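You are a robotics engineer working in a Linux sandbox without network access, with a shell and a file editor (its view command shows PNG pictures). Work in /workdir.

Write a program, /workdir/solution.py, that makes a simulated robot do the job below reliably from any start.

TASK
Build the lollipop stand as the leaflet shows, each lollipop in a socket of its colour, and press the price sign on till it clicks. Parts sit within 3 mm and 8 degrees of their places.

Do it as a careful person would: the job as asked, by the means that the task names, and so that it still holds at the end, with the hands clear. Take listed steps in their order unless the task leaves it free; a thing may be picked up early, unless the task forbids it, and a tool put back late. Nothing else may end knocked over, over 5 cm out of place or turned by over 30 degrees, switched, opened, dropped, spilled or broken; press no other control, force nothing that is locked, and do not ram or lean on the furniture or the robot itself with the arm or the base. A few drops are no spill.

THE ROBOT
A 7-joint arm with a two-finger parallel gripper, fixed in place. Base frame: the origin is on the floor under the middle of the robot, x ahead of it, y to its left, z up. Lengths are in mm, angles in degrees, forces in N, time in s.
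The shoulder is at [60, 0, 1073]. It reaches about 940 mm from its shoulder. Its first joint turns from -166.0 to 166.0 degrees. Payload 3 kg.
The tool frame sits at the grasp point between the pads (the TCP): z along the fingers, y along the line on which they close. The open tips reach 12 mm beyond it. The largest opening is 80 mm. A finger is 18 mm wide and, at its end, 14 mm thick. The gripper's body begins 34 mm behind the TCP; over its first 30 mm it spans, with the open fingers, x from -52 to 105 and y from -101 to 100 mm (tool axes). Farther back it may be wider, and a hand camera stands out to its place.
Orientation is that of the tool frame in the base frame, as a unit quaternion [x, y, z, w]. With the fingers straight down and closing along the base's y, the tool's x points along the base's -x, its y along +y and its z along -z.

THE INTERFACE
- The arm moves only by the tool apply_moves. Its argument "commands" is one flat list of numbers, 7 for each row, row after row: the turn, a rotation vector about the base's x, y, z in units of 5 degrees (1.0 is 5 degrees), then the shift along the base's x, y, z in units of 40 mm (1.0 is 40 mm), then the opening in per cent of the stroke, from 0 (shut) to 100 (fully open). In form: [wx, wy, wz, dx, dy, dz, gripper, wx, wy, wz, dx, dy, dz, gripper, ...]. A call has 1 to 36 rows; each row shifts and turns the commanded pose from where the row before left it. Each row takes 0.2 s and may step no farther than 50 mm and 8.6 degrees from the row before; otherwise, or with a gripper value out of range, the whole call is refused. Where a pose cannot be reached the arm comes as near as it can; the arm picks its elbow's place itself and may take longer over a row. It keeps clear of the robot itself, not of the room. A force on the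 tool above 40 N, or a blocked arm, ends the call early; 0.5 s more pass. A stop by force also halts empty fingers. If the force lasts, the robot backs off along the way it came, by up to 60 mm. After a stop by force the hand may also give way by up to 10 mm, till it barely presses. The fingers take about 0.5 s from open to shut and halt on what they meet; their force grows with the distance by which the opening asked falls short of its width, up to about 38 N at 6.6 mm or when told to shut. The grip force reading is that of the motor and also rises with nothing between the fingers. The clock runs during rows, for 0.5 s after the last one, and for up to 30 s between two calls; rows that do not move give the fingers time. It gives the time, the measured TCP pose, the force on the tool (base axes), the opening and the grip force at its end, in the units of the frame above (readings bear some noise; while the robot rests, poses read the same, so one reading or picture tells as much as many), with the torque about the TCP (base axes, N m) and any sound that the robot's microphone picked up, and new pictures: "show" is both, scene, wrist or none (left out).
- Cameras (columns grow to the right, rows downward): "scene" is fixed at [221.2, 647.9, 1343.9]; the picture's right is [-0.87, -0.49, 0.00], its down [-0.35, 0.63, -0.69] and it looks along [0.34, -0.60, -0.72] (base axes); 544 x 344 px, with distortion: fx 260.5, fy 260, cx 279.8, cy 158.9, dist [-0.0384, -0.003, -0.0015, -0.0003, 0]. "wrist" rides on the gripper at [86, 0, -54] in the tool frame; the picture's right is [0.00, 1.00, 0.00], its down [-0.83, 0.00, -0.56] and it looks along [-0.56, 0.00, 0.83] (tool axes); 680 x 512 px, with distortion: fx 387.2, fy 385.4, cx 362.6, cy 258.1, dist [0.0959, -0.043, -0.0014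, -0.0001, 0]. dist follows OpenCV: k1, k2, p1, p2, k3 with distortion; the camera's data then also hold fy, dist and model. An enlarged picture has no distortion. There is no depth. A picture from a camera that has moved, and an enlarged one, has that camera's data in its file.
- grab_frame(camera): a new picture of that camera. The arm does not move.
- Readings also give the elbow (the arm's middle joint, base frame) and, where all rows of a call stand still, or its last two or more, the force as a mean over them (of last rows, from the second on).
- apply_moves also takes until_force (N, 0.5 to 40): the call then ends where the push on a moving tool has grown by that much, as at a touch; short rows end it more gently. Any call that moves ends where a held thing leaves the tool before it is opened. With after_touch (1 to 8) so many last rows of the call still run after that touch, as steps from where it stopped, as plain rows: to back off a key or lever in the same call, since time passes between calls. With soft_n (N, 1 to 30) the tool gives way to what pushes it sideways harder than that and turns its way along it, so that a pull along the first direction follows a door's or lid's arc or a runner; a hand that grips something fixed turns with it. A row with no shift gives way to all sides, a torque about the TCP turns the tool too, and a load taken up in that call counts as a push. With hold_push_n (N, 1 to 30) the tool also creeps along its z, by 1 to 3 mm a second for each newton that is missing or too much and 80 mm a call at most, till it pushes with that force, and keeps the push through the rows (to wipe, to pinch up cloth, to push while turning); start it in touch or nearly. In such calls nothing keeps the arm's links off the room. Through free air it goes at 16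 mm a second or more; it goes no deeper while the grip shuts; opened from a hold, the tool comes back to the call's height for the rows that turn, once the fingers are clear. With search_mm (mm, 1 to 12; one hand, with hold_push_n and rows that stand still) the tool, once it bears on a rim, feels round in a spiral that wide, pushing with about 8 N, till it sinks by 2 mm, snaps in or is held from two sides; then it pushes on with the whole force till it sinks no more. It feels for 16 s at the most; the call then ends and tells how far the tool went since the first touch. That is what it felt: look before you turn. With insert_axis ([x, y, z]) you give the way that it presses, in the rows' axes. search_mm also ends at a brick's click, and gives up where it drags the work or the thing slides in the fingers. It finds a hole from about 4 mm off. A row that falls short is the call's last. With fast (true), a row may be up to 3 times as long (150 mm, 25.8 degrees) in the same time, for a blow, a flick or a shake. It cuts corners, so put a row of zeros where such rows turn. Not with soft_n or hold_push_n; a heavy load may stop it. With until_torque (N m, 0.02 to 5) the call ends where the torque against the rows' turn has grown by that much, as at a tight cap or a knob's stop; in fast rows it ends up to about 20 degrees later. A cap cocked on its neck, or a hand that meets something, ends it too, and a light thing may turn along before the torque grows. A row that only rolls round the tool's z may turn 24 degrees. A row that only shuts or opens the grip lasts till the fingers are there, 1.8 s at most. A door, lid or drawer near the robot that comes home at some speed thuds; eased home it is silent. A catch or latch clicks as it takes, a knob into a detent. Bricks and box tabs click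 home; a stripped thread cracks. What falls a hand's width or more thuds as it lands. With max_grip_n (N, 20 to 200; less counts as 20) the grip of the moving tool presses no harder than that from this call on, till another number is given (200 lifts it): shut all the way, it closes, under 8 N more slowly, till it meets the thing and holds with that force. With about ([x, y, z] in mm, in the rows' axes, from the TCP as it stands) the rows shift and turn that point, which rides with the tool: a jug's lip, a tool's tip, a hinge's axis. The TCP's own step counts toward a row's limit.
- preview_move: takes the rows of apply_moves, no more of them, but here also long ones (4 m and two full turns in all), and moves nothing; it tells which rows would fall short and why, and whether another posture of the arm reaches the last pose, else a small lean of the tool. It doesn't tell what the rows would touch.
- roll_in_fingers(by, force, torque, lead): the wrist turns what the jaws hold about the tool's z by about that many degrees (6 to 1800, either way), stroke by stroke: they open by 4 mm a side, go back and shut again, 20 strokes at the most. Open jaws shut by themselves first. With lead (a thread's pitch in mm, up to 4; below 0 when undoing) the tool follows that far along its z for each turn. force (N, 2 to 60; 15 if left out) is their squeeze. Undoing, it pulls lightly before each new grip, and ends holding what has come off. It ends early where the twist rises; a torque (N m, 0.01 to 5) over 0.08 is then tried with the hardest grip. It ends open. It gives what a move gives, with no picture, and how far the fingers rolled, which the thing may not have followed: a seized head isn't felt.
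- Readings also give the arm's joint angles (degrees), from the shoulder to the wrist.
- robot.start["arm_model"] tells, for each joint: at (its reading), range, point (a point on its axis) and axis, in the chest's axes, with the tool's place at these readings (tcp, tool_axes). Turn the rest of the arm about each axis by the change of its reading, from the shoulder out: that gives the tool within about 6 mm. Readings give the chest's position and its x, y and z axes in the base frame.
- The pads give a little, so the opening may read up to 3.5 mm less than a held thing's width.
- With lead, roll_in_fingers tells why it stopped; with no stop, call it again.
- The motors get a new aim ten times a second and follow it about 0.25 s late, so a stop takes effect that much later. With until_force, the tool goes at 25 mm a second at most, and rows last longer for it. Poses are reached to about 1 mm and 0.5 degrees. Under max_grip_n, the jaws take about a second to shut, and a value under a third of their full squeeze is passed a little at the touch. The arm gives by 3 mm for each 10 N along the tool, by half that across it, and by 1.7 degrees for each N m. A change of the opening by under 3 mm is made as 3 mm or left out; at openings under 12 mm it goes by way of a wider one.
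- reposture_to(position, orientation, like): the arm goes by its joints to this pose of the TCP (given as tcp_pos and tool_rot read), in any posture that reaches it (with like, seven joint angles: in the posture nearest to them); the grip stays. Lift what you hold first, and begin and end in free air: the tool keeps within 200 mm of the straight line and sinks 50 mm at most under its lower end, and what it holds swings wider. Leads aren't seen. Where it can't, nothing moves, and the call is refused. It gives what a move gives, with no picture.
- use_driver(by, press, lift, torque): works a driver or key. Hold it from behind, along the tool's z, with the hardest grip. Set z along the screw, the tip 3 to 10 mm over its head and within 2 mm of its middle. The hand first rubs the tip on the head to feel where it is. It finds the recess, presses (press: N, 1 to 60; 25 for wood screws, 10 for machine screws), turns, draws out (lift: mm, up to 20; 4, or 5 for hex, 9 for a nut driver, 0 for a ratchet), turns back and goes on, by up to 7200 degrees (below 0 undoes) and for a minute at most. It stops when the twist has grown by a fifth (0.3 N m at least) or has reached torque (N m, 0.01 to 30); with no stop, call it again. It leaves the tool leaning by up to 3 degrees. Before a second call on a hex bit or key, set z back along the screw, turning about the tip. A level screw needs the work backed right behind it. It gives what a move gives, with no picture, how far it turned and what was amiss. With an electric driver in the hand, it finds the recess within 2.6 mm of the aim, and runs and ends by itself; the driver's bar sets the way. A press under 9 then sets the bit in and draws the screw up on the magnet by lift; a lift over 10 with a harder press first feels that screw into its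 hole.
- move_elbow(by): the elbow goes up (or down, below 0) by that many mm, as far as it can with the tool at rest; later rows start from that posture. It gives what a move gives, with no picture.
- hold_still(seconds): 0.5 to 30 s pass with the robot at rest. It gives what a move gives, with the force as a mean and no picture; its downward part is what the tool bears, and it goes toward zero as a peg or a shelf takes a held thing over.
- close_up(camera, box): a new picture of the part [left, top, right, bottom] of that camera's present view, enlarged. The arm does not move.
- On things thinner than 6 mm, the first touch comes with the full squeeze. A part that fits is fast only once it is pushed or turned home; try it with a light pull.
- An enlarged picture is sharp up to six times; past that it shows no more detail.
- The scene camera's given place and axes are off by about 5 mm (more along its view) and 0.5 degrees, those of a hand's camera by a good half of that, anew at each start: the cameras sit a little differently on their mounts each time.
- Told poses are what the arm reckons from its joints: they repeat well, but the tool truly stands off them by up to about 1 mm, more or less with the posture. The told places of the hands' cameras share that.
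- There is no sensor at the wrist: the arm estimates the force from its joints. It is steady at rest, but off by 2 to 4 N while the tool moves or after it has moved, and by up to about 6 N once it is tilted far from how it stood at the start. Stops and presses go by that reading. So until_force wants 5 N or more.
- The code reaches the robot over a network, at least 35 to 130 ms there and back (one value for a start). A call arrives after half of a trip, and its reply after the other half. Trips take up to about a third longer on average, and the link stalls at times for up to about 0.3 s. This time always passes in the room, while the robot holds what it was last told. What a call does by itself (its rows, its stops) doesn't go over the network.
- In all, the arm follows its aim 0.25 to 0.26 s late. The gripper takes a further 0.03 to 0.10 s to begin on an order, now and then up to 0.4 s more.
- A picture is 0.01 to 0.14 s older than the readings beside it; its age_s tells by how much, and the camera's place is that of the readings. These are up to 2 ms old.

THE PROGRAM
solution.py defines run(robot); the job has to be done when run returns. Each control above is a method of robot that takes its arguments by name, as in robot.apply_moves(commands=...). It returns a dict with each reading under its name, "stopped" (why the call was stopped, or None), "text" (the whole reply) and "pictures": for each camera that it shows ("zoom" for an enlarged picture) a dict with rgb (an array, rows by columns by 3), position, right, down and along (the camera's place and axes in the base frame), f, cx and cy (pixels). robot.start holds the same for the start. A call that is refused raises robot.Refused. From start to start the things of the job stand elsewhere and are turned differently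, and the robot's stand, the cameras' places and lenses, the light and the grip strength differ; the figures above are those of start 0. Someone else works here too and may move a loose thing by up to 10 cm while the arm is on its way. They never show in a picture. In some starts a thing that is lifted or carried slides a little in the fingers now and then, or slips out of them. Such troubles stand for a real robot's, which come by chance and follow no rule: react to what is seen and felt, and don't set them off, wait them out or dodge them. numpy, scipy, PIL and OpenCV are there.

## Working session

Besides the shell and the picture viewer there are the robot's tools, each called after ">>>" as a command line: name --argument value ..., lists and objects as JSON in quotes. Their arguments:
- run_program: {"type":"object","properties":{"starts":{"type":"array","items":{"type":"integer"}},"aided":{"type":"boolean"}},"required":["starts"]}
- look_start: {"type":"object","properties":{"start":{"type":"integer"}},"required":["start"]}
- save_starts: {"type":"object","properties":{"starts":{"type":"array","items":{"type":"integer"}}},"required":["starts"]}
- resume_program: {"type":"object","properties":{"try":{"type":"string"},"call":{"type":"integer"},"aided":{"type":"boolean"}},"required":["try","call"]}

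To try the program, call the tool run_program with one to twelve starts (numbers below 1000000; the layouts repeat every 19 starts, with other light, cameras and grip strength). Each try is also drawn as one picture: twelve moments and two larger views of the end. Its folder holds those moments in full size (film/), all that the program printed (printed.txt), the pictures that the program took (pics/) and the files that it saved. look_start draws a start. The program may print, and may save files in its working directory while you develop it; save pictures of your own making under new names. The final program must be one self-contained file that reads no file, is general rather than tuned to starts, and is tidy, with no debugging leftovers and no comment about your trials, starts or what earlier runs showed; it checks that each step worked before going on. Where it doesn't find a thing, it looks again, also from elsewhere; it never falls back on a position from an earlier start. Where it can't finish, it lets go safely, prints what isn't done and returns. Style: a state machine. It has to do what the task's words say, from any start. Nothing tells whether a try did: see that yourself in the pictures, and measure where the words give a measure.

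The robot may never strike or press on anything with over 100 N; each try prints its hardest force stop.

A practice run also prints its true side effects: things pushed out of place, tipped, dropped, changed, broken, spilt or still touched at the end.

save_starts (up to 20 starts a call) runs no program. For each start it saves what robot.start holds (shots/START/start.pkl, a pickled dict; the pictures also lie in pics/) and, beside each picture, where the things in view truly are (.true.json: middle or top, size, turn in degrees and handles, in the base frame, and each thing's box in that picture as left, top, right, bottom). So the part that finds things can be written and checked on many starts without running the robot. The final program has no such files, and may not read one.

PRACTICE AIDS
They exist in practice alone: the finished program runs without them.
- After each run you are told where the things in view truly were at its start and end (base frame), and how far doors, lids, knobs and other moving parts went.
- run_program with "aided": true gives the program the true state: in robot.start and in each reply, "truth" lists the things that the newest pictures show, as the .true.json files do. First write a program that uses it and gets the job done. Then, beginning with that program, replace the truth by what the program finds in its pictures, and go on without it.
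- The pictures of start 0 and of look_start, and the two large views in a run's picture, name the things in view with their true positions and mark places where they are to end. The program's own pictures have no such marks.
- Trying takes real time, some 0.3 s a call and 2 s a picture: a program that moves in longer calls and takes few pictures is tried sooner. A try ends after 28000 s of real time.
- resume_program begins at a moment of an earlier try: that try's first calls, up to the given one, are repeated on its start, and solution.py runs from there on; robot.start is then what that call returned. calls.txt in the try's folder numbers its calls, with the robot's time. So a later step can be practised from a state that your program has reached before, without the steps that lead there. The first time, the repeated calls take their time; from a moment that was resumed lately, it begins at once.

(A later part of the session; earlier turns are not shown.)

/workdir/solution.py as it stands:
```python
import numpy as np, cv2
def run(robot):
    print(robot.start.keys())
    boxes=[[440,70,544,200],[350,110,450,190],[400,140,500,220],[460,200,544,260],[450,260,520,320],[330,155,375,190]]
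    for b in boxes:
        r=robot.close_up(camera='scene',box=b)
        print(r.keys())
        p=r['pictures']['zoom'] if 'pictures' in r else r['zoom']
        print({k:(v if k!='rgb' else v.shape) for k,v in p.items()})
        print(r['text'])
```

View /workdir/tmp/z.png

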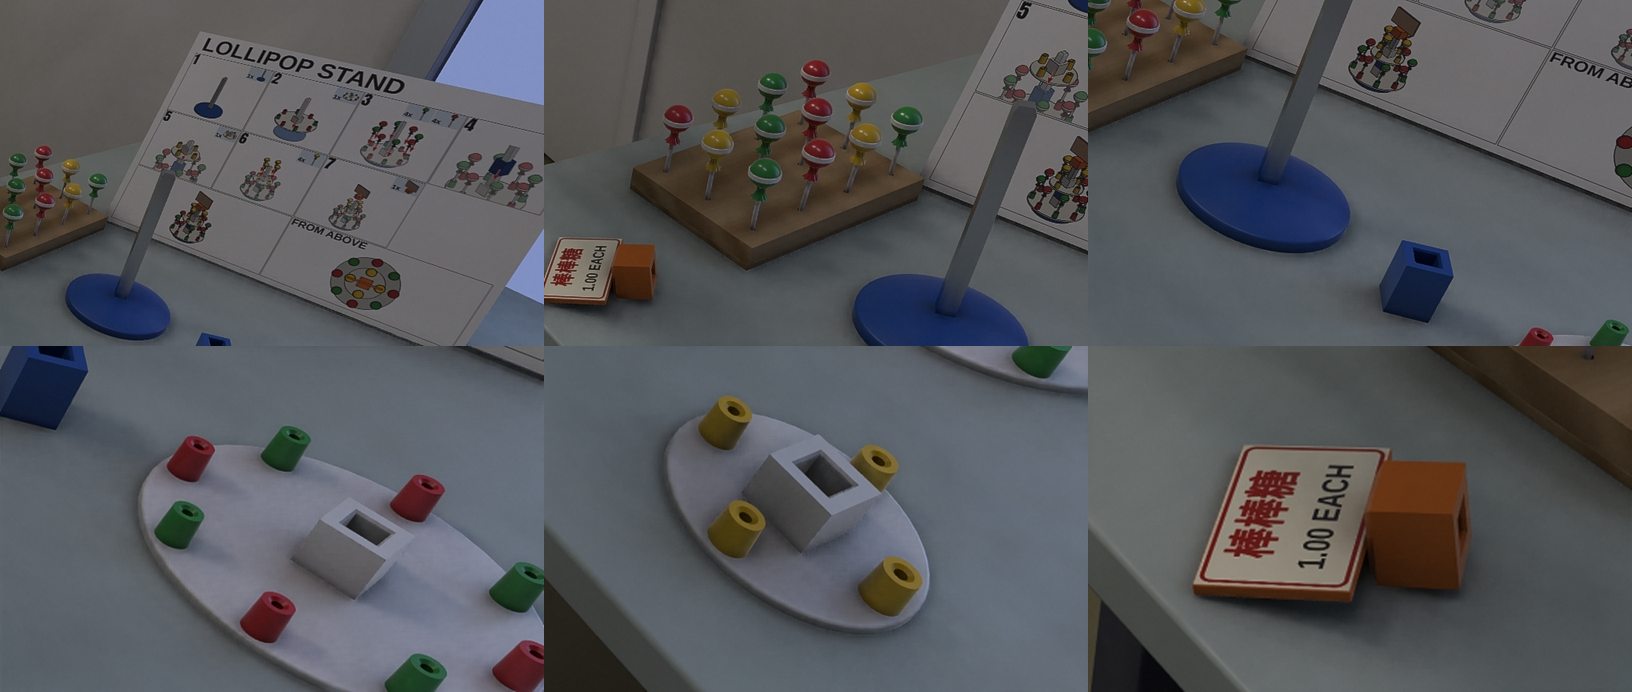

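View /workdir/runs/003_start2/film.png

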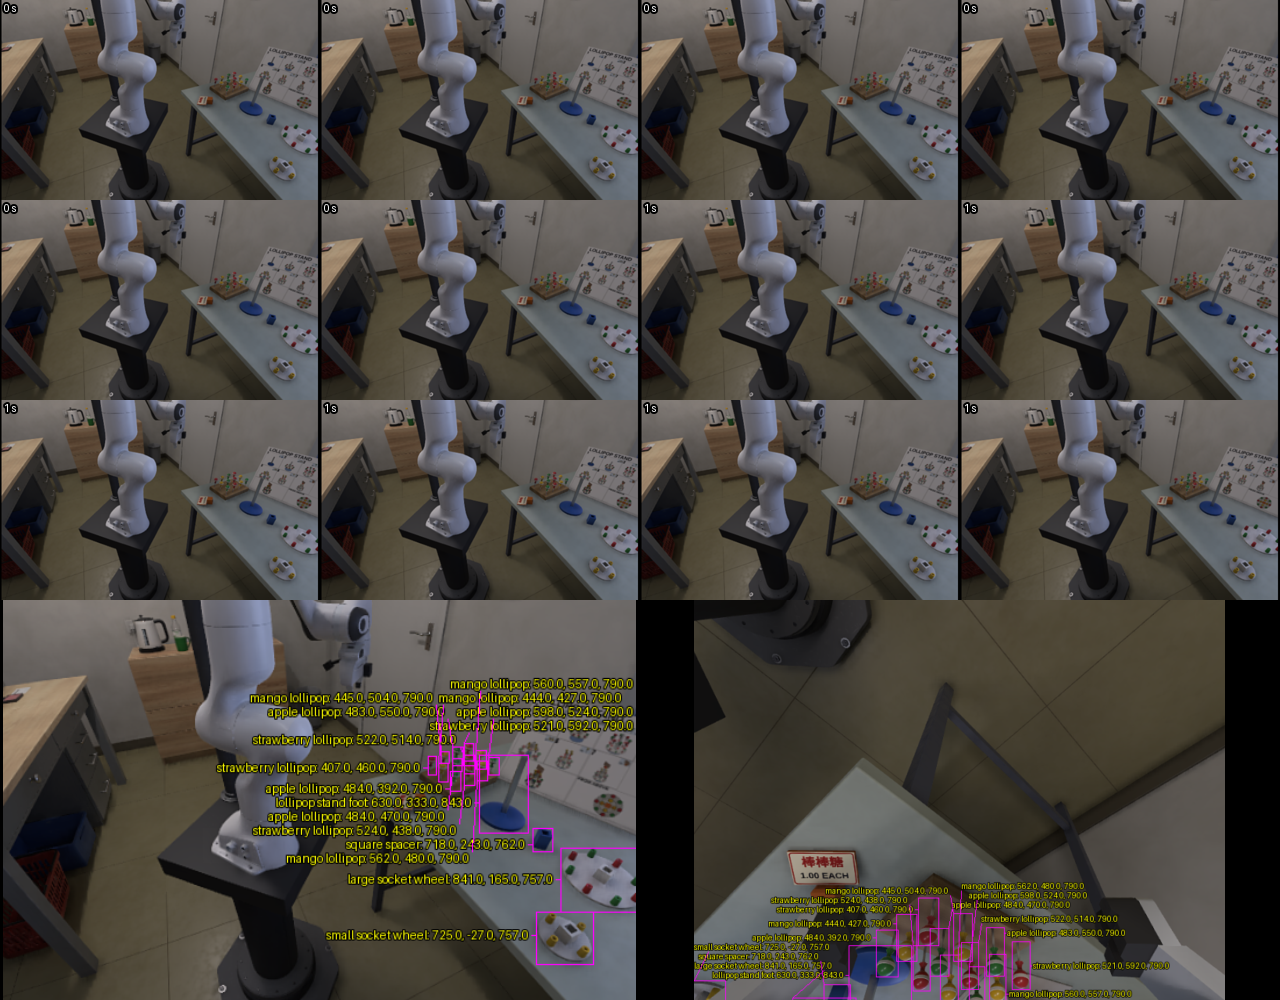

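```bash
cd /workdir; cat > lib0.py <<'E'
import numpy as np, cv2, pickle
from scipy.spatial.transform import Rotation as Rot
def unit(v):
    v=np.asarray(v,float); return v/np.linalg.norm(v)
CAM_P=np.array([86.,0,-54]); CAM_R=np.array([[0,1,0],[-0.8272,0,-0.5618],[-0.5618,0,0.8272]]).T
class Arm:
    def __init__(s,robot):
        s.r=robot; s.take(robot.start); s.g=100.; s.n=0
    def take(s,o):
        s.o=o; s.p=np.array(o['tcp_pos'],float); s.R=Rot.from_quat(o['tool_rot']).as_matrix(); return o
    def rows(s,p,R,g,step=45,ang=8,p0=None,R0=None):
        p0=s.p if p0 is None else p0; R0=s.R if R0 is None else R0
        d=np.asarray(p,float)-p0; w=Rot.from_matrix(R@R0.T).as_rotvec(degrees=True)
        n=max(1,int(np.ceil(max(np.linalg.norm(d)/step,np.linalg.norm(w)/ang))))
        return [list(w/n/5)+list(d/n/40)+[g] for _ in range(n)]
    def go(s,p=None,R=None,g=None,step=45,ang=8,wait=0,**kw):
        p=s.p if p is None else p; R=s.R if R is None else R
        if g is not None: s.g=g
        rows=s.rows(p,R,s.g,step,ang)+[[0]*6+[s.g]]*wait
        for i in range(0,len(rows),36):
            o=s.take(s.r.apply_moves(commands=[float(x) for r in rows[i:i+36] for x in r],**kw))
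            if o['stopped']: break
        e=np.linalg.norm(s.p-p); a=Rot.from_matrix(R@s.R.T).magnitude()*57.3
        print('go t=%.1f'%o['t'],np.round(p,1),'err',np.round(s.p-p,1),'%.2f'%a,'F',o['ft_force'],'T',o['wrist_torque'],'w',o['gripper_width'],o['grasp_force'],o['stopped'],'q',o['joint angles'])
        return o
    def look(s,cam,target,g=None):
        z=unit(np.asarray(target,float)-cam)
        x=unit(np.cross([0,0,1.],z)); y=np.cross(z,x)
        R=np.column_stack([x,y,z])@CAM_R.T
        return s.go(np.asarray(cam)-R@CAM_P,R,g,wait=2)
    def pic(s,name,cam='wrist',box=None):
        o=s.r.grab_frame(camera=cam) if box is None else s.r.close_up(camera=cam,box=[int(b) for b in box])
        p=o['pictures'][cam if box is None else 'zoom']
        pickle.dump(dict(p,tcp=s.p,R=s.R),open(name+'.pkl','wb'))
        cv2.imwrite(name+'.png',p['rgb'][...,::-1])
        return p
def proj(c,P):
    P=np.atleast_2d(P)-c['position']; z=P@c['along']; x=P@c['right']/z; y=P@c['down']/z
    if 'dist' in c:
        k1,k2,p1,p2,k3=c['dist']; r2=x*x+y*y; f=1+k1*r2+k2*r2**2+k3*r2**3
        x,y=x*f+2*p1*x*y+p2*(r2+2*x*x),y*f+p1*(r2+2*y*y)+2*p2*x*y
    return np.column_stack([c['cx']+c['f']*x,c['cy']+c.get('fy',c['f'])*y])
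def ray(c,uv):
    uv=np.atleast_2d(np.asarray(uv,float))
    K=np.array([[c['f'],0,c['cx']],[0,c.get('fy',c['f']),c['cy']],[0,0,1]])
    n=cv2.undistortPoints(uv.reshape(-1,1,2),K,np.array(c.get('dist',np.zeros(5)),float)).reshape(-1,2)
    return n[:,:1]*c['right']+n[:,1:]*c['down']+c['along']
def onplane(c,uv,z):
    d=ray(c,uv); return c['position']+d*((z-c['position'][2])/d[:,2:])
def down(az):
    a=np.radians(az); x=-np.array([np.cos(a),np.sin(a),0]); z=np.array([0,0,-1.])
    return np.column_stack([x,np.cross(z,x),z])
def zbox(c,P,z):
    u=proj(c,P)[0]; h,w=c['rgb'].shape[:2]
    return [u[0]-w/z/2,u[1]-h/z/2,u[0]+w/z/2,u[1]+h/z/2]
E
python3 -c "
from lib0 import *
import json
c=json.load(open('runs/003_start2/pics/001_zoom.json')); c={k:np.array(v) if isinstance(v,list) else v for k,v in c.items()}
print(onplane(c,[[107,221],[440,345]],740))
"
```

```text
[[ 645.3336696   562.14608585  740.        ]
 [1014.68293895  395.83538133  740.        ]]
```

```bash
cd /workdir; cat lib0.py > solution.py; cat >> solution.py <<'E'
def run(robot):
    a=Arm(robot)
    a.go([400,350,1150],down(45))
    n=np.array([.41,.912,0]); e=np.array([.912,-.41,0])
    c=np.array([830,480,880.])+70*n
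    a.look(c-380*n+[0,0,260],c)
    p=a.pic('leaf')
    for i,(x,y) in enumerate([(x,y) for y in (110,200,290) for x in (130,250,370,490)]):
        a.pic('leaf%d'%i,box=[x-10,y-10,x+130,y+95])
    # sign
    a.go([400,300,1100],down(45))
    s=onplane(robot.start['pictures']['scene'],[351,173],760)[0]
    print(s)
    for nm,P,az in [('sign',s,40),('spacer',[718,243,762],10),('large',[841,165,757],10),('small',[725,-27,757],0),('block',[502,492,790],45),('foot',[630,333,900],30)]:
        P=np.array(P,float); R=down(az)
        tp=P-R@CAM_P-R@CAM_R[:,2]*(260)
        a.go([a.p[0],a.p[1],1030]); a.go([tp[0],tp[1],1030],R); a.go(tp,R,wait=2)
        p=a.pic(nm)
        a.pic(nm+'_z',box=zbox(p,P,{'sign':3,'spacer':5,'large':2.2,'small':3.5,'block':1.5,'foot':1.3}[nm]))
E
```

```text
(no output)
```

>>> run_program --starts '[2]'

```text
start 2: the program ran to its end; ended at 39 s after 46 calls; force stops 0; side effects: none; picture: runs/004_start2/film.png
truly, at the start (base frame, mm): lollipop stand foot middle [630.0, 333.0, 843.0], turned -5.0 degrees; large socket wheel middle [841.0, 165.0, 757.0], turned -130.0 degrees; square spacer middle [718.0, 243.0, 762.0], turned 177.0 degrees; small socket wheel middle [725.0, -27.0, 757.0], turned 129.0 degrees; strawberry lollipop middle [522.0, 514.0, 790.0], turned 139.0 degrees; apple lollipop middle [484.0, 392.0, 790.0], turned 139.0 degrees; strawberry lollipop middle [521.0, 592.0, 790.0], turned 139.0 degrees; apple lollipop middle [484.0, 470.0, 790.0], turned 139.0 degrees; strawberry lollipop middle [407.0, 460.0, 790.0], turned 139.0 degrees; apple lollipop middle [598.0, 524.0, 790.0], turned 139.0 degrees; strawberry lollipop middle [524.0, 438.0, 790.0], turned 139.0 degrees; apple lollipop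 middle [483.0, 550.0, 790.0], turned 139.0 degrees; mango lollipop middle [444.0, 427.0, 790.0], turned 139.0 degrees; mango lollipop middle [560.0, 557.0, 790.0], turned 139.0 degrees; mango lollipop middle [445.0, 504.0, 790.0], turned 139.0 degrees; mango lollipop middle [562.0, 480.0, 790.0], turned 139.0 degrees
truly, at the end (base frame, mm): lollipop stand foot middle [630.0, 333.0, 843.0], turned -5.0 degrees; large socket wheel middle [841.0, 165.0, 757.0], turned -130.0 degrees; square spacer middle [718.0, 243.0, 762.0], turned 177.0 degrees; small socket wheel middle [725.0, -27.0, 757.0], turned 129.0 degrees; strawberry lollipop middle [522.0, 514.0, 790.0], turned 139.0 degrees; apple lollipop middle [484.0, 392.0, 790.0], turned 139.0 degrees; strawberry lollipop middle [521.0, 592.0, 790.0], turned 139.0 degrees; apple lollipop middle [484.0, 470.0, 790.0], turned 139.0 degrees; strawberry lollipop middle [407.0, 460.0, 790.0], turned 139.0 degrees; apple lollipop middle [598.0, 524.0, 790.0], turned 139.0 degrees; strawberry lollipop middle [524.0, 438.0, 790.0], turned 139.0 degrees; apple lollipop middle [483.0, 550.0, 790.0], turned 139.0 degrees; mango lollipop middle [444.0, 427.0, 790.0], turned 139.0 degrees; mango lollipop middle [560.0, 557.0, 790.0], turned 139.0 degrees; mango lollipop middle [445.0, 504.0, 790.0], turned 139.0 degrees; mango lollipop middle [562.0, 480.0, 790.0], turned 139.0 degrees
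.0 0.0 None q [64.9, -14.4, -22.9, 159.1, -9.8, 34.6, 10.8]
go t=14.4 [ 333.5  262.2 1030. ] err [-0.3 -0.1  0.2] 0.11 F [-0.3, -1.4, -0.6] T [0.02, -0.04, -0.03] w 80.0 0.1 None q [64.6, -28.9, -20.4, 152.2, -11.8, 55.6, 13.2]
go t=16.9 [ 658.8  232.6 1030. ] err [0.7 1.  0.2] 0.34 F [-0.8, 0.7, -0.4] T [-0.16, -0.25, -0.1] w 80.0 0.0 None q [51.9, 22.1, -35.0, 99.3, 13.8, 63.3, 2.5]
go t=18.5 [658.8 232.6 923.1] err [-0.6 -0.3 -0.2] 0.35 F [0.9, 1.1, -1.6] T [-0.13, -0.03, 0.01] w 80.0 0.1 None q [48.8, 29.2, -30.5, 105.4, 19.0, 50.3, -0.6]
go t=19.9 [ 658.2  232.3 1030. ] err [-0.4 -0.3  0.3] 0.00 F [-0.9, 0.4, -2.0] T [-0.07, -0.08, -0.09] w 80.0 0.0 None q [51.4, 21.2, -34.3, 100.3, 13.5, 62.4, 2.9]
go t=22.1 [ 781.8  154.6 1030. ] err [0.2 0.8 0.2] 0.21 F [-0.7, 0.3, 0.5] T [-0.15, -0.07, -0.05] w 80.0 0.1 None q [33.2, 42.2, -32.6, 68.5, 22.0, 75.4, -7.9]
go t=24.5 [781.8 154.6 918.1] err [ 0.3 -0.6 -0.3] 0.21 F [0.6, -0.7, 0.0] T [0.05, -0.04, -0.02] w 80.0 0.0 None q [32.6, 47.4, -29.2, 76.0, 23.9, 62.8, -9.6]
go t=25.9 [ 782.1  154.  1030. ] err [-0.4 -0.5 -0.1] 0.00 F [-0.5, -0.7, -0.6] T [0.01, -0.12, -0.07] w 80.0 0.0 None q [33.0, 41.9, -32.3, 68.8, 21.7, 75.2, -7.9]
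go t=27.6 [ 664.9  -27.  1030. ] err [-0.4  0.6 -1.5] 0.60 F [-0.3, 0.3, 0.6] T [-0.14, -0.11, 0.02] w 80.0 0.0 None q [37.9, 15.9, -43.5, 109.4, 12.4, 59.2, -11.2]
go t=29.2 [664.9 -27.  918.1] err [ 0.5 -0.1  1.5] 0.28 F [-1.9, -1.4, 0.5] T [0.16, -0.24, 0.01] w 80.0 0.1 None q [34.3, 26.2, -39.2, 113.6, 22.2, 47.9, -17.4]
go t=30.6 [ 665.4  -27.1 1030. ] err [-0.3  0.1  0. ] 0.11 F [0.3, 0.1, 0.5] T [-0.03, -0.09, -0.02] w 80.0 0.1 None q [37.2, 16.1, -43.0, 108.8, 12.6, 60.0, -11.2]
go t=33.6 [ 459.5  449.5 1030. ] err [ 0.4  0.1 -0.2] 0.68 F [0.4, 0.1, 0.2] T [-0.04, 0.01, -0.01] w 80.0 0.1 None q [68.6, 12.3, -21.5, 109.7, 4.9, 59.2, 0.4]
go t=35.0 [459.5 449.5 951.1] err [ 0.1 -0.6 -0.4] 0.26 F [2.6, -0.9, -1.5] T [0.07, 0.26, -0.04] w 80.0 0.0 None q [66.7, 17.9, -19.4, 114.6, 8.2, 48.7, -2.4]
go t=36.3 [ 459.6  448.9 1030. ] err [-0.4 -0.1  0.4] 0.36 F [0.5, 0.2, -1.5] T [-0.13, -0.06, -0.04] w 80.0 0.0 None q [66.6, 11.6, -19.4, 110.5, 4.9, 58.3, -0.1]
go t=37.9 [ 578.  303. 1030.] err [ 0.2  0.6 -0.3] 0.35 F [0.6, -0.3, 1.2] T [-0.02, 0.0, -0.03] w 80.0 0.1 None q [57.8, 12.8, -29.3, 110.1, 7.7, 59.0, -4.9]
go t=39.1 [ 578.   303.  1061.1] err [ 0.6 -1.   0.2] 0.29 F [-2.2, -1.3, 0.5] T [0.08, -0.36, -0.04] w 80.0 0.1 None q [57.8, 10.7, -29.3, 107.9, 5.6, 62.8, -3.6]
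```

```bash
cd /workdir; ls runs/004_start2 runs/004_start2/* | head -80; head -5 runs/004_start2/printed.txt; cat > mont.py <<'E'
import sys,cv2,numpy as np
out=sys.argv[1]; cols=int(sys.argv[2]); sc=float(sys.argv[3])
ims=[cv2.imread(f) for f in sys.argv[4:]]
h,w=ims[0].shape[:2]
ims=[cv2.resize(i,(int(w*sc),int(h*sc)),interpolation=cv2.INTER_AREA) for i in ims]
while len(ims)%cols: ims.append(ims[0]*0)
cv2.imwrite(out,np.vstack([np.hstack(ims[i:i+cols]) for i in range(0,len(ims),cols)]))
E
```

```text
runs/004_start2/block.pkl
runs/004_start2/block.png
runs/004_start2/block_z.pkl
runs/004_start2/block_z.png
runs/004_start2/calls.txt
runs/004_start2/film.png
runs/004_start2/foot.pkl
runs/004_start2/foot.png
runs/004_start2/foot_z.pkl
runs/004_start2/foot_z.png
runs/004_start2/large.pkl
runs/004_start2/large.png
runs/004_start2/large_z.pkl
runs/004_start2/large_z.png
runs/004_start2/leaf.pkl
runs/004_start2/leaf.png
runs/004_start2/leaf0.pkl
runs/004_start2/leaf0.png
runs/004_start2/leaf1.pkl
runs/004_start2/leaf1.png
runs/004_start2/leaf10.pkl
runs/004_start2/leaf10.png
runs/004_start2/leaf11.pkl
runs/004_start2/leaf11.png
runs/004_start2/leaf2.pkl
runs/004_start2/leaf2.png
runs/004_start2/leaf3.pkl
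runs/004_start2/leaf3.png
runs/004_start2/leaf4.pkl
runs/004_start2/leaf4.png
runs/004_start2/leaf5.pkl
runs/004_start2/leaf5.png
runs/004_start2/leaf6.pkl
runs/004_start2/leaf6.png
runs/004_start2/leaf7.pkl
runs/004_start2/leaf7.png
runs/004_start2/leaf8.pkl
runs/004_start2/leaf8.png
runs/004_start2/leaf9.pkl
runs/004_start2/leaf9.png
runs/004_start2/printed.txt
runs/004_start2/sign.pkl
runs/004_start2/sign.png
runs/004_start2/sign_z.pkl
runs/004_start2/sign_z.png
runs/004_start2/small.pkl
runs/004_start2/small.png
runs/004_start2/small_z.pkl
runs/004_start2/small_z.png
runs/004_start2/solution.py
runs/004_start2/spacer.pkl
runs/004_start2/spacer.png
runs/004_start2/spacer_z.pkl
runs/004_start2/spacer_z.png

runs/004_start2:
block.pkl
block.png
block_z.pkl
block_z.png
calls.txt
film
film.png
foot.pkl
foot.png
foot_z.pkl
foot_z.png
large.pkl
large.png
large_z.pkl
large_z.png
leaf.pkl
leaf.png
leaf0.pkl
leaf0.png
leaf1.pkl
leaf1.png
leaf10.pkl
leaf10.png
leaf11.pkl
go t=2.5 [ 400  350 1150] err [ 0.1 -0.3  0.1] 0.36 F [-0.6, 0.2, -0.2] T [-0.17, -0.23, -0.01] w 80.0 0.1 None q [70.5, -14.2, -22.5, 121.3, -5.5, 71.8, 5.0]
go t=5.2 [ 743.8  288.3 1121.2] err [-0.4  0.2 -0.4] 0.53 F [-2.9, -2.0, 0.0] T [0.15, -0.38, -0.15] w 80.0 0.1 None q [43.8, 29.2, -31.9, 79.3, 34.2, 64.2, -60.6]
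go t=9.2 [ 400  300 1100] err [-0.1 -1.1  0.4] 0.58 F [-1.8, 0.5, -1.0] T [-0.13, -0.24, -0.04] w 80.0 0.1 None q [66.8, -19.6, -23.3, 133.6, -8.6, 64.2, 3.3]
[378.77921477 301.20652877 760.        ]
go t=10.2 [ 399.9  298.9 1030. ] err [0.7 0.4 0. ] 0.50 F [-0.4, -0.8, -0.9] T [0.11, -0.09, 0.0] w 80.0 0.1 None q [66.0, -14.6, -24.2, 139.9, -7.2, 53.5, 1.7]
```

View /workdir/runs/004_start2/leaf.png

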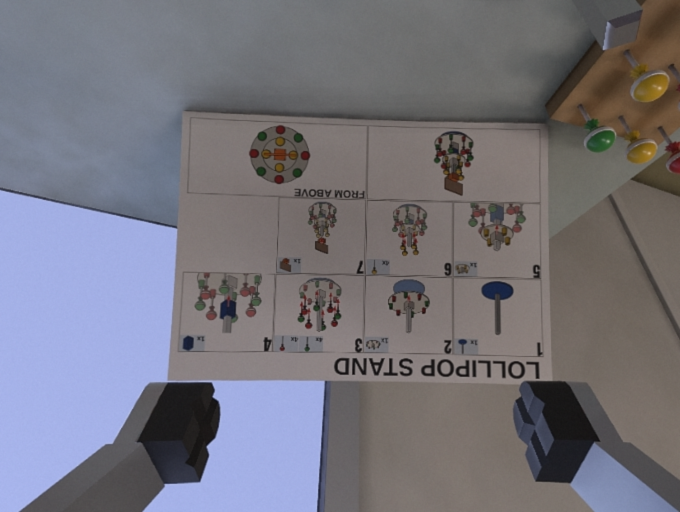

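```bash
cd /workdir; R=runs/004_start2; python3 mont.py tmp/a.png 3 0.8 $R/leaf{0,1,2,3,4,5,6,7,8,9,10,11}.png;  python3 mont.py tmp/b.png 3 0.9 $R/{sign,spacer,large,small,block,foot}_z.png
```

```text
(no output)
```

View /workdir/tmp/a.png

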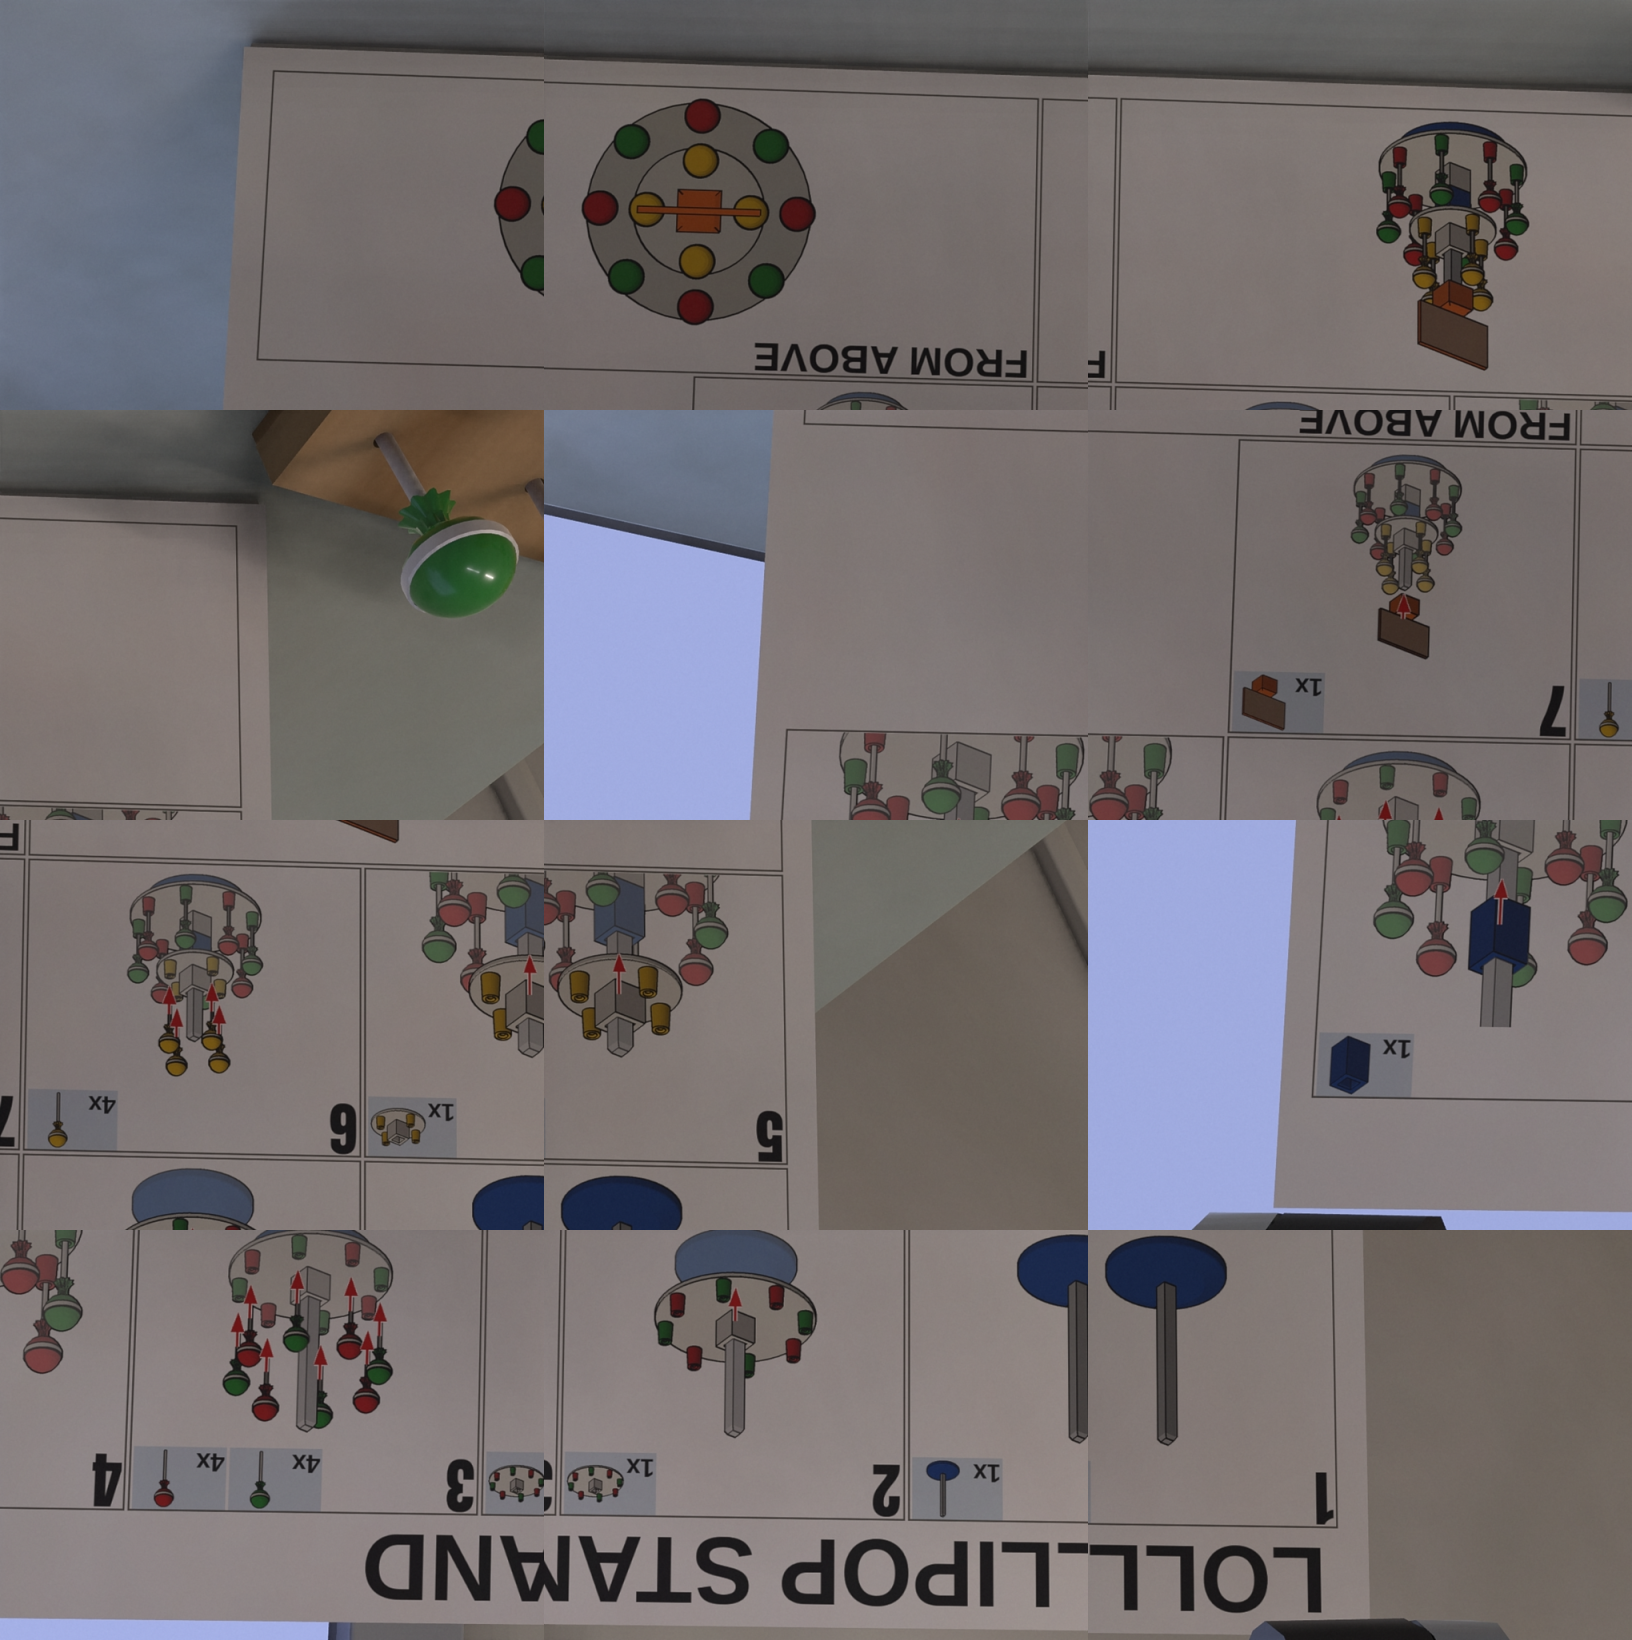

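View /workdir/tmp/b.png

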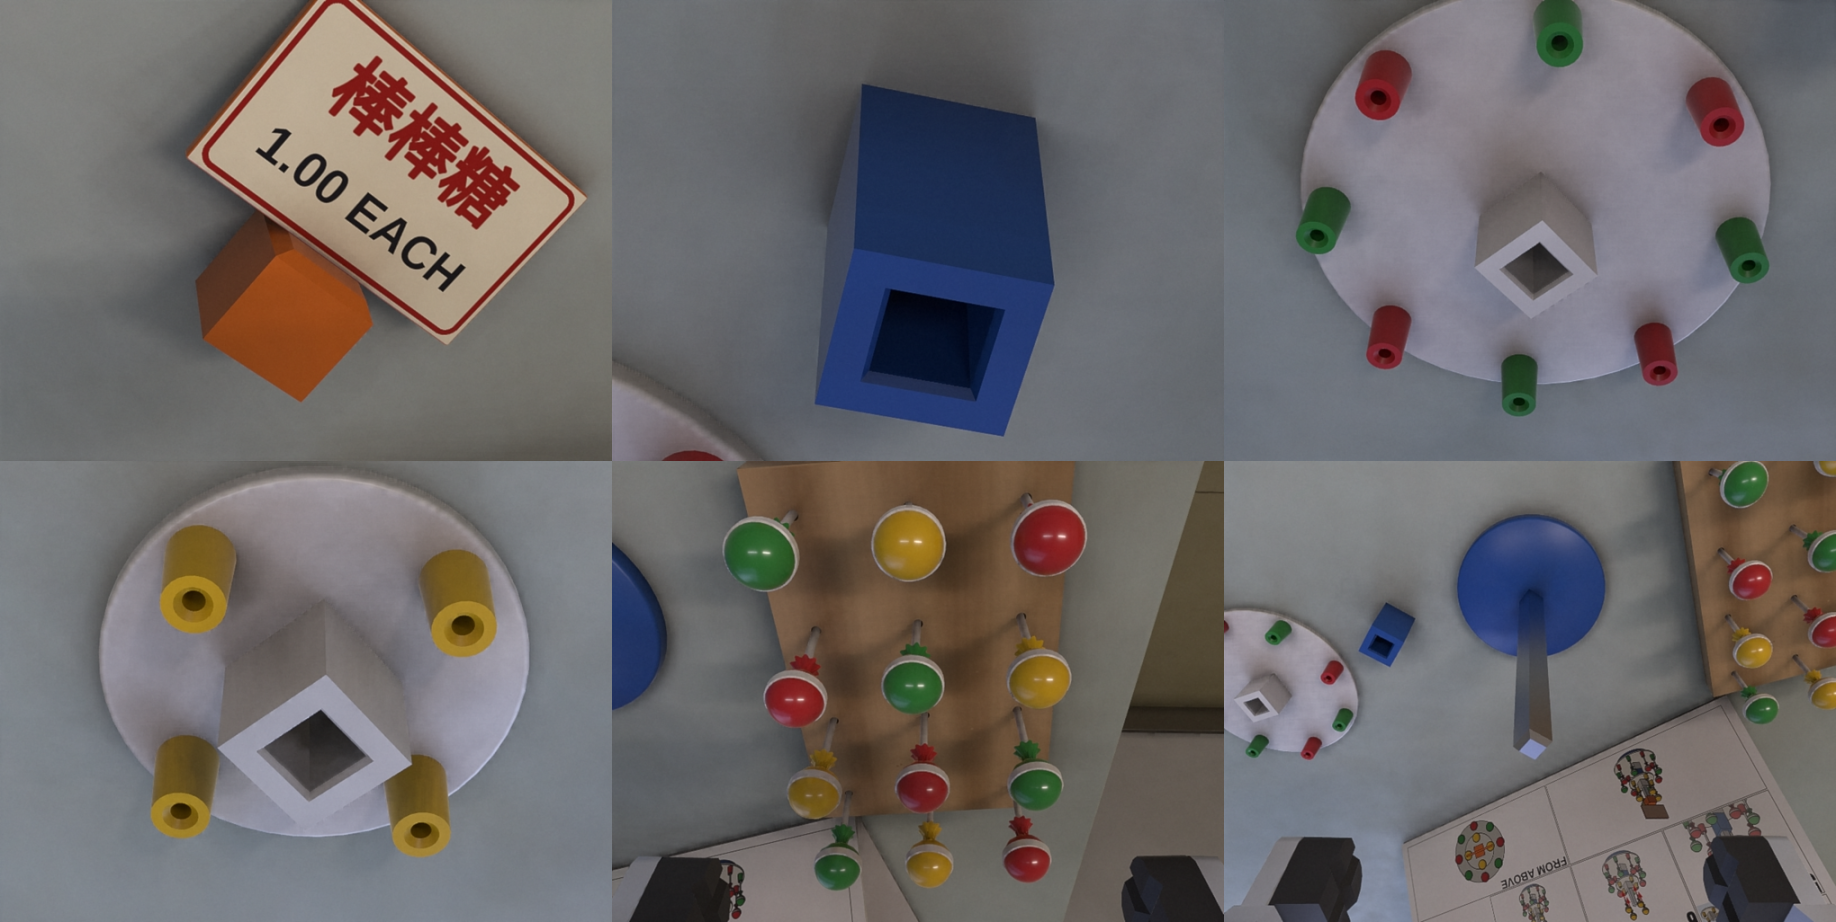

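```bash
cd /workdir; cat lib0.py > solution.py; cat >> solution.py <<'E'
def run(robot):
    a=Arm(robot)
    a.go([400,350,1100],down(45))
    c=robot.start['pictures']['scene']
    P=np.array([430,30,1000.])
    az0=np.degrees(np.arctan2(P[1]-c['position'][1],P[0]-c['position'][0]))
    v=unit(P+[0,0,80]-c['position'])
    for i,az in enumerate([az0-90,az0-45,az0,az0+45,az0-135,az0-180]):
        R=down(az)
        e=np.cross([0,0,1.],v); e=unit(e)
        R=Rot.from_rotvec(-e*np.arcsin(-v[2])*(-1)).as_matrix()@R
        if i==4:
            a.go(P,down(0))
        a.go(P,R,wait=2)
        a.pic('hand%d'%i,'scene',zbox(c,P-R[:,2]*90,2.2))
    a.go(P,down(0))
    for g in (100,50,30,0):
        a.go(g=g,wait=5); a.pic('fing%d'%g)
    a.go(g=30,wait=5)
    a.pic('fingz',box=[240,340,480,512])
E
```

```text
(no output)
```

>>> run_program --starts '[2]'

```text
start 2: the program ran to its end; ended at 35 s after 25 calls; force stops 0; side effects: none; picture: runs/005_start2/film.png
truly, at the start (base frame, mm): lollipop stand foot middle [630.0, 333.0, 843.0], turned -5.0 degrees; large socket wheel middle [841.0, 165.0, 757.0], turned -130.0 degrees; square spacer middle [718.0, 243.0, 762.0], turned 177.0 degrees; small socket wheel middle [725.0, -27.0, 757.0], turned 129.0 degrees; strawberry lollipop middle [522.0, 514.0, 790.0], turned 139.0 degrees; apple lollipop middle [484.0, 392.0, 790.0], turned 139.0 degrees; strawberry lollipop middle [521.0, 592.0, 790.0], turned 139.0 degrees; apple lollipop middle [484.0, 470.0, 790.0], turned 139.0 degrees; strawberry lollipop middle [407.0, 460.0, 790.0], turned 139.0 degrees; apple lollipop middle [598.0, 524.0, 790.0], turned 139.0 degrees; strawberry lollipop middle [524.0, 438.0, 790.0], turned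 139.0 degrees; apple lollipop middle [483.0, 550.0, 790.0], turned 139.0 degrees; mango lollipop middle [444.0, 427.0, 790.0], turned 139.0 degrees; mango lollipop middle [560.0, 557.0, 790.0], turned 139.0 degrees; mango lollipop middle [445.0, 504.0, 790.0], turned 139.0 degrees; mango lollipop middle [562.0, 480.0, 790.0], turned 139.0 degrees
truly, at the end (base frame, mm): lollipop stand foot middle [630.0, 333.0, 843.0], turned -5.0 degrees; large socket wheel middle [841.0, 165.0, 757.0], turned -130.0 degrees; square spacer middle [718.0, 243.0, 762.0], turned 177.0 degrees; small socket wheel middle [725.0, -27.0, 757.0], turned 129.0 degrees; apple lollipop middle [598.0, 524.0, 790.0], turned 139.0 degrees; mango lollipop middle [560.0, 557.0, 790.0], turned 139.0 degrees; mango lollipop middle [562.0, 480.0, 790.0], turned 139.0 degrees; price sign middle [370.0, 308.0, 752.0], turned -92.0 degrees
go t=2.4 [ 400  350 1100] err [ 0.1 -0.3  0.4] 0.16 F [-0.3, -0.1, -1.2] T [-0.09, -0.11, 0.0] w 80.0 0.1 None q [69.6, -12.4, -22.4, 127.0, -5.1, 64.7, 4.8]
go t=5.0 [ 430.   30. 1000.] err [-0.8 -0.4 -0.4] 0.07 F [-1.2, 1.0, -3.2] T [-0.34, -0.21, 0.09] w 80.0 0.1 None q [42.4, -22.5, -26.5, 150.5, -38.0, 66.4, 42.7]
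go t=7.3 [ 430.   30. 1000.] err [-0.1  0.3  0. ] 0.22 F [2.1, 0.6, -3.2] T [-0.23, 0.04, 0.01] w 80.0 0.0 None q [48.5, -23.6, -32.2, 150.0, -40.1, 68.0, -0.4]
go t=9.6 [ 430.   30. 1000.] err [ 0.2 -0.2  0. ] 0.20 F [0.2, 1.8, -2.4] T [-0.45, -0.08, 0.01] w 80.0 0.1 None q [54.6, -25.1, -37.9, 149.6, -42.3, 70.0, -43.7]
go t=12.0 [ 430.   30. 1000.] err [ 0.2 -0.2  0. ] 0.16 F [1.9, 1.5, -1.3] T [-0.39, 0.11, 0.05] w 80.0 0.1 None q [60.8, -27.6, -43.6, 149.4, -44.9, 72.1, -86.8]
go t=16.1 [ 430.   30. 1000.] err [ 0.5 -0.1  0.1] 0.38 F [-0.1, -0.3, -1.3] T [0.0, -0.14, 0.04] w 80.0 0.1 None q [38.6, -30.4, -34.6, 155.2, -21.5, 52.8, 21.4]
go t=18.5 [ 430.   30. 1000.] err [-0.8  0.2  0.2] 0.64 F [1.0, -1.6, -3.2] T [-0.07, -0.03, 0.0] w 80.0 0.1 None q [25.7, -20.9, -10.2, 151.3, -32.8, 62.7, 83.5]
go t=20.9 [ 430.   30. 1000.] err [-0.4 -0.1  0.1] 0.26 F [2.0, -0.3, -0.7] T [-0.14, 0.05, -0.01] w 80.0 0.0 None q [-6.4, -22.0, 21.1, 152.1, -20.6, 58.0, 118.6]
go t=24.2 [ 430.   30. 1000.] err [-0.3 -0.2  0.2] 0.32 F [-0.5, -0.3, -0.2] T [-0.08, -0.06, 0.02] w 80.0 0.0 None q [16.5, -26.2, -12.2, 156.1, -7.3, 49.9, 10.0]
go t=26.0 [ 429.7   29.8 1000.2] err [ 0.1 -0.1 -0.1] 0.23 F [-0.4, -0.6, -0.4] T [-0.04, -0.05, 0.02] w 80.0 0.1 None q [16.4, -26.2, -12.1, 156.1, -7.3, 49.8, 10.2]
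go t=28.2 [ 429.8   29.7 1000.1] err [0.  0.  0.1] 0.36 F [1.2, -0.3, -1.3] T [-0.08, 0.1, -0.03] w 40.0 0.2 None q [16.5, -26.2, -12.3, 156.0, -6.9, 49.9, 9.9]
go t=30.3 [ 429.8   29.7 1000.2] err [0. 0. 0.] 0.00 F [1.3, -0.4, -1.2] T [-0.08, 0.12, -0.02] w 24.1 0.0 None q [16.5, -26.2, -12.3, 156.0, -6.9, 49.9, 9.9]
go t=32.5 [ 429.8   29.7 1000.2] err [0. 0. 0.] 0.00 F [1.3, -0.4, -1.3] T [-0.08, 0.1, -0.02] w 0.0 22.6 None q [16.5, -26.2, -12.3, 156.0, -6.9, 49.9, 9.9]
go t=34.6 [ 429.8   29.7 1000.2] err [-0.1  0.   0. ] 0.00 F [1.3, -0.6, -1.2] T [-0.06, 0.1, -0.03] w 24.1 0.1 None q [16.5, -26.2, -12.3, 156.0, -6.9, 49.9, 9.9]
```

```bash
cd /workdir; R=runs/005_start2; python3 - <<'E'
from lib0 import *
ims=[]
for i,ax in [(0,0),(2,1),(4,0),(5,1)]:
    c=pickle.load(open(f'runs/005_start2/hand{i}.pkl','rb'))
    R=c['R']; v=unit(c['tcp']-c['position'])
    print(i,v@R)
    ax=0 if abs((v@R)[0])<abs((v@R)[1]) else 1
    s=2.
    xs=np.arange(-170,170,1/s); zs=np.arange(-300,30,1/s)
    X,Z=np.meshgrid(xs,zs)
    P=c['tcp']+X[...,None]*R[:,ax]+Z[...,None]*R[:,2]
    uv=proj(c,P.reshape(-1,3)).reshape(*X.shape,2).astype(np.float32)
    im=cv2.remap(c['rgb'],uv[...,0],uv[...,1],cv2.INTER_CUBIC)
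    im=np.clip(im*1.5,0,255).astype(np.uint8)
    for x in range(-150,151,50):
        cv2.line(im,(int((x+170)*s),0),(int((x+170)*s),660),(255,255,0),1); cv2.putText(im,'xy'[ax]+str(x),(int((x+170)*s),12),0,.45,(255,255,0))
    for z in range(-250,1,50):
        cv2.line(im,(0,int((z+300)*s)),(680,int((z+300)*s)),(255,255,0),1); cv2.putText(im,str(z),(0,int((z+300)*s)),0,.45,(255,255,0))
    ims.append(im)
cv2.imwrite('tmp/a.png',np.vstack([np.hstack(ims[:2]),np.hstack(ims[2:])])[...,::-1])
E
python3 mont.py tmp/b.png 2 1 $R/fing{100,30,0,z}.png
```

```text
0 [-2.09426500e-05  9.93443459e-01  1.14324512e-01]
2 [-9.93837872e-01 -1.81417754e-04  1.10843362e-01]
4 [0.7040263  0.70143768 0.11105022]
5 [9.93031950e-01 1.86339646e-04 1.17845288e-01]
```

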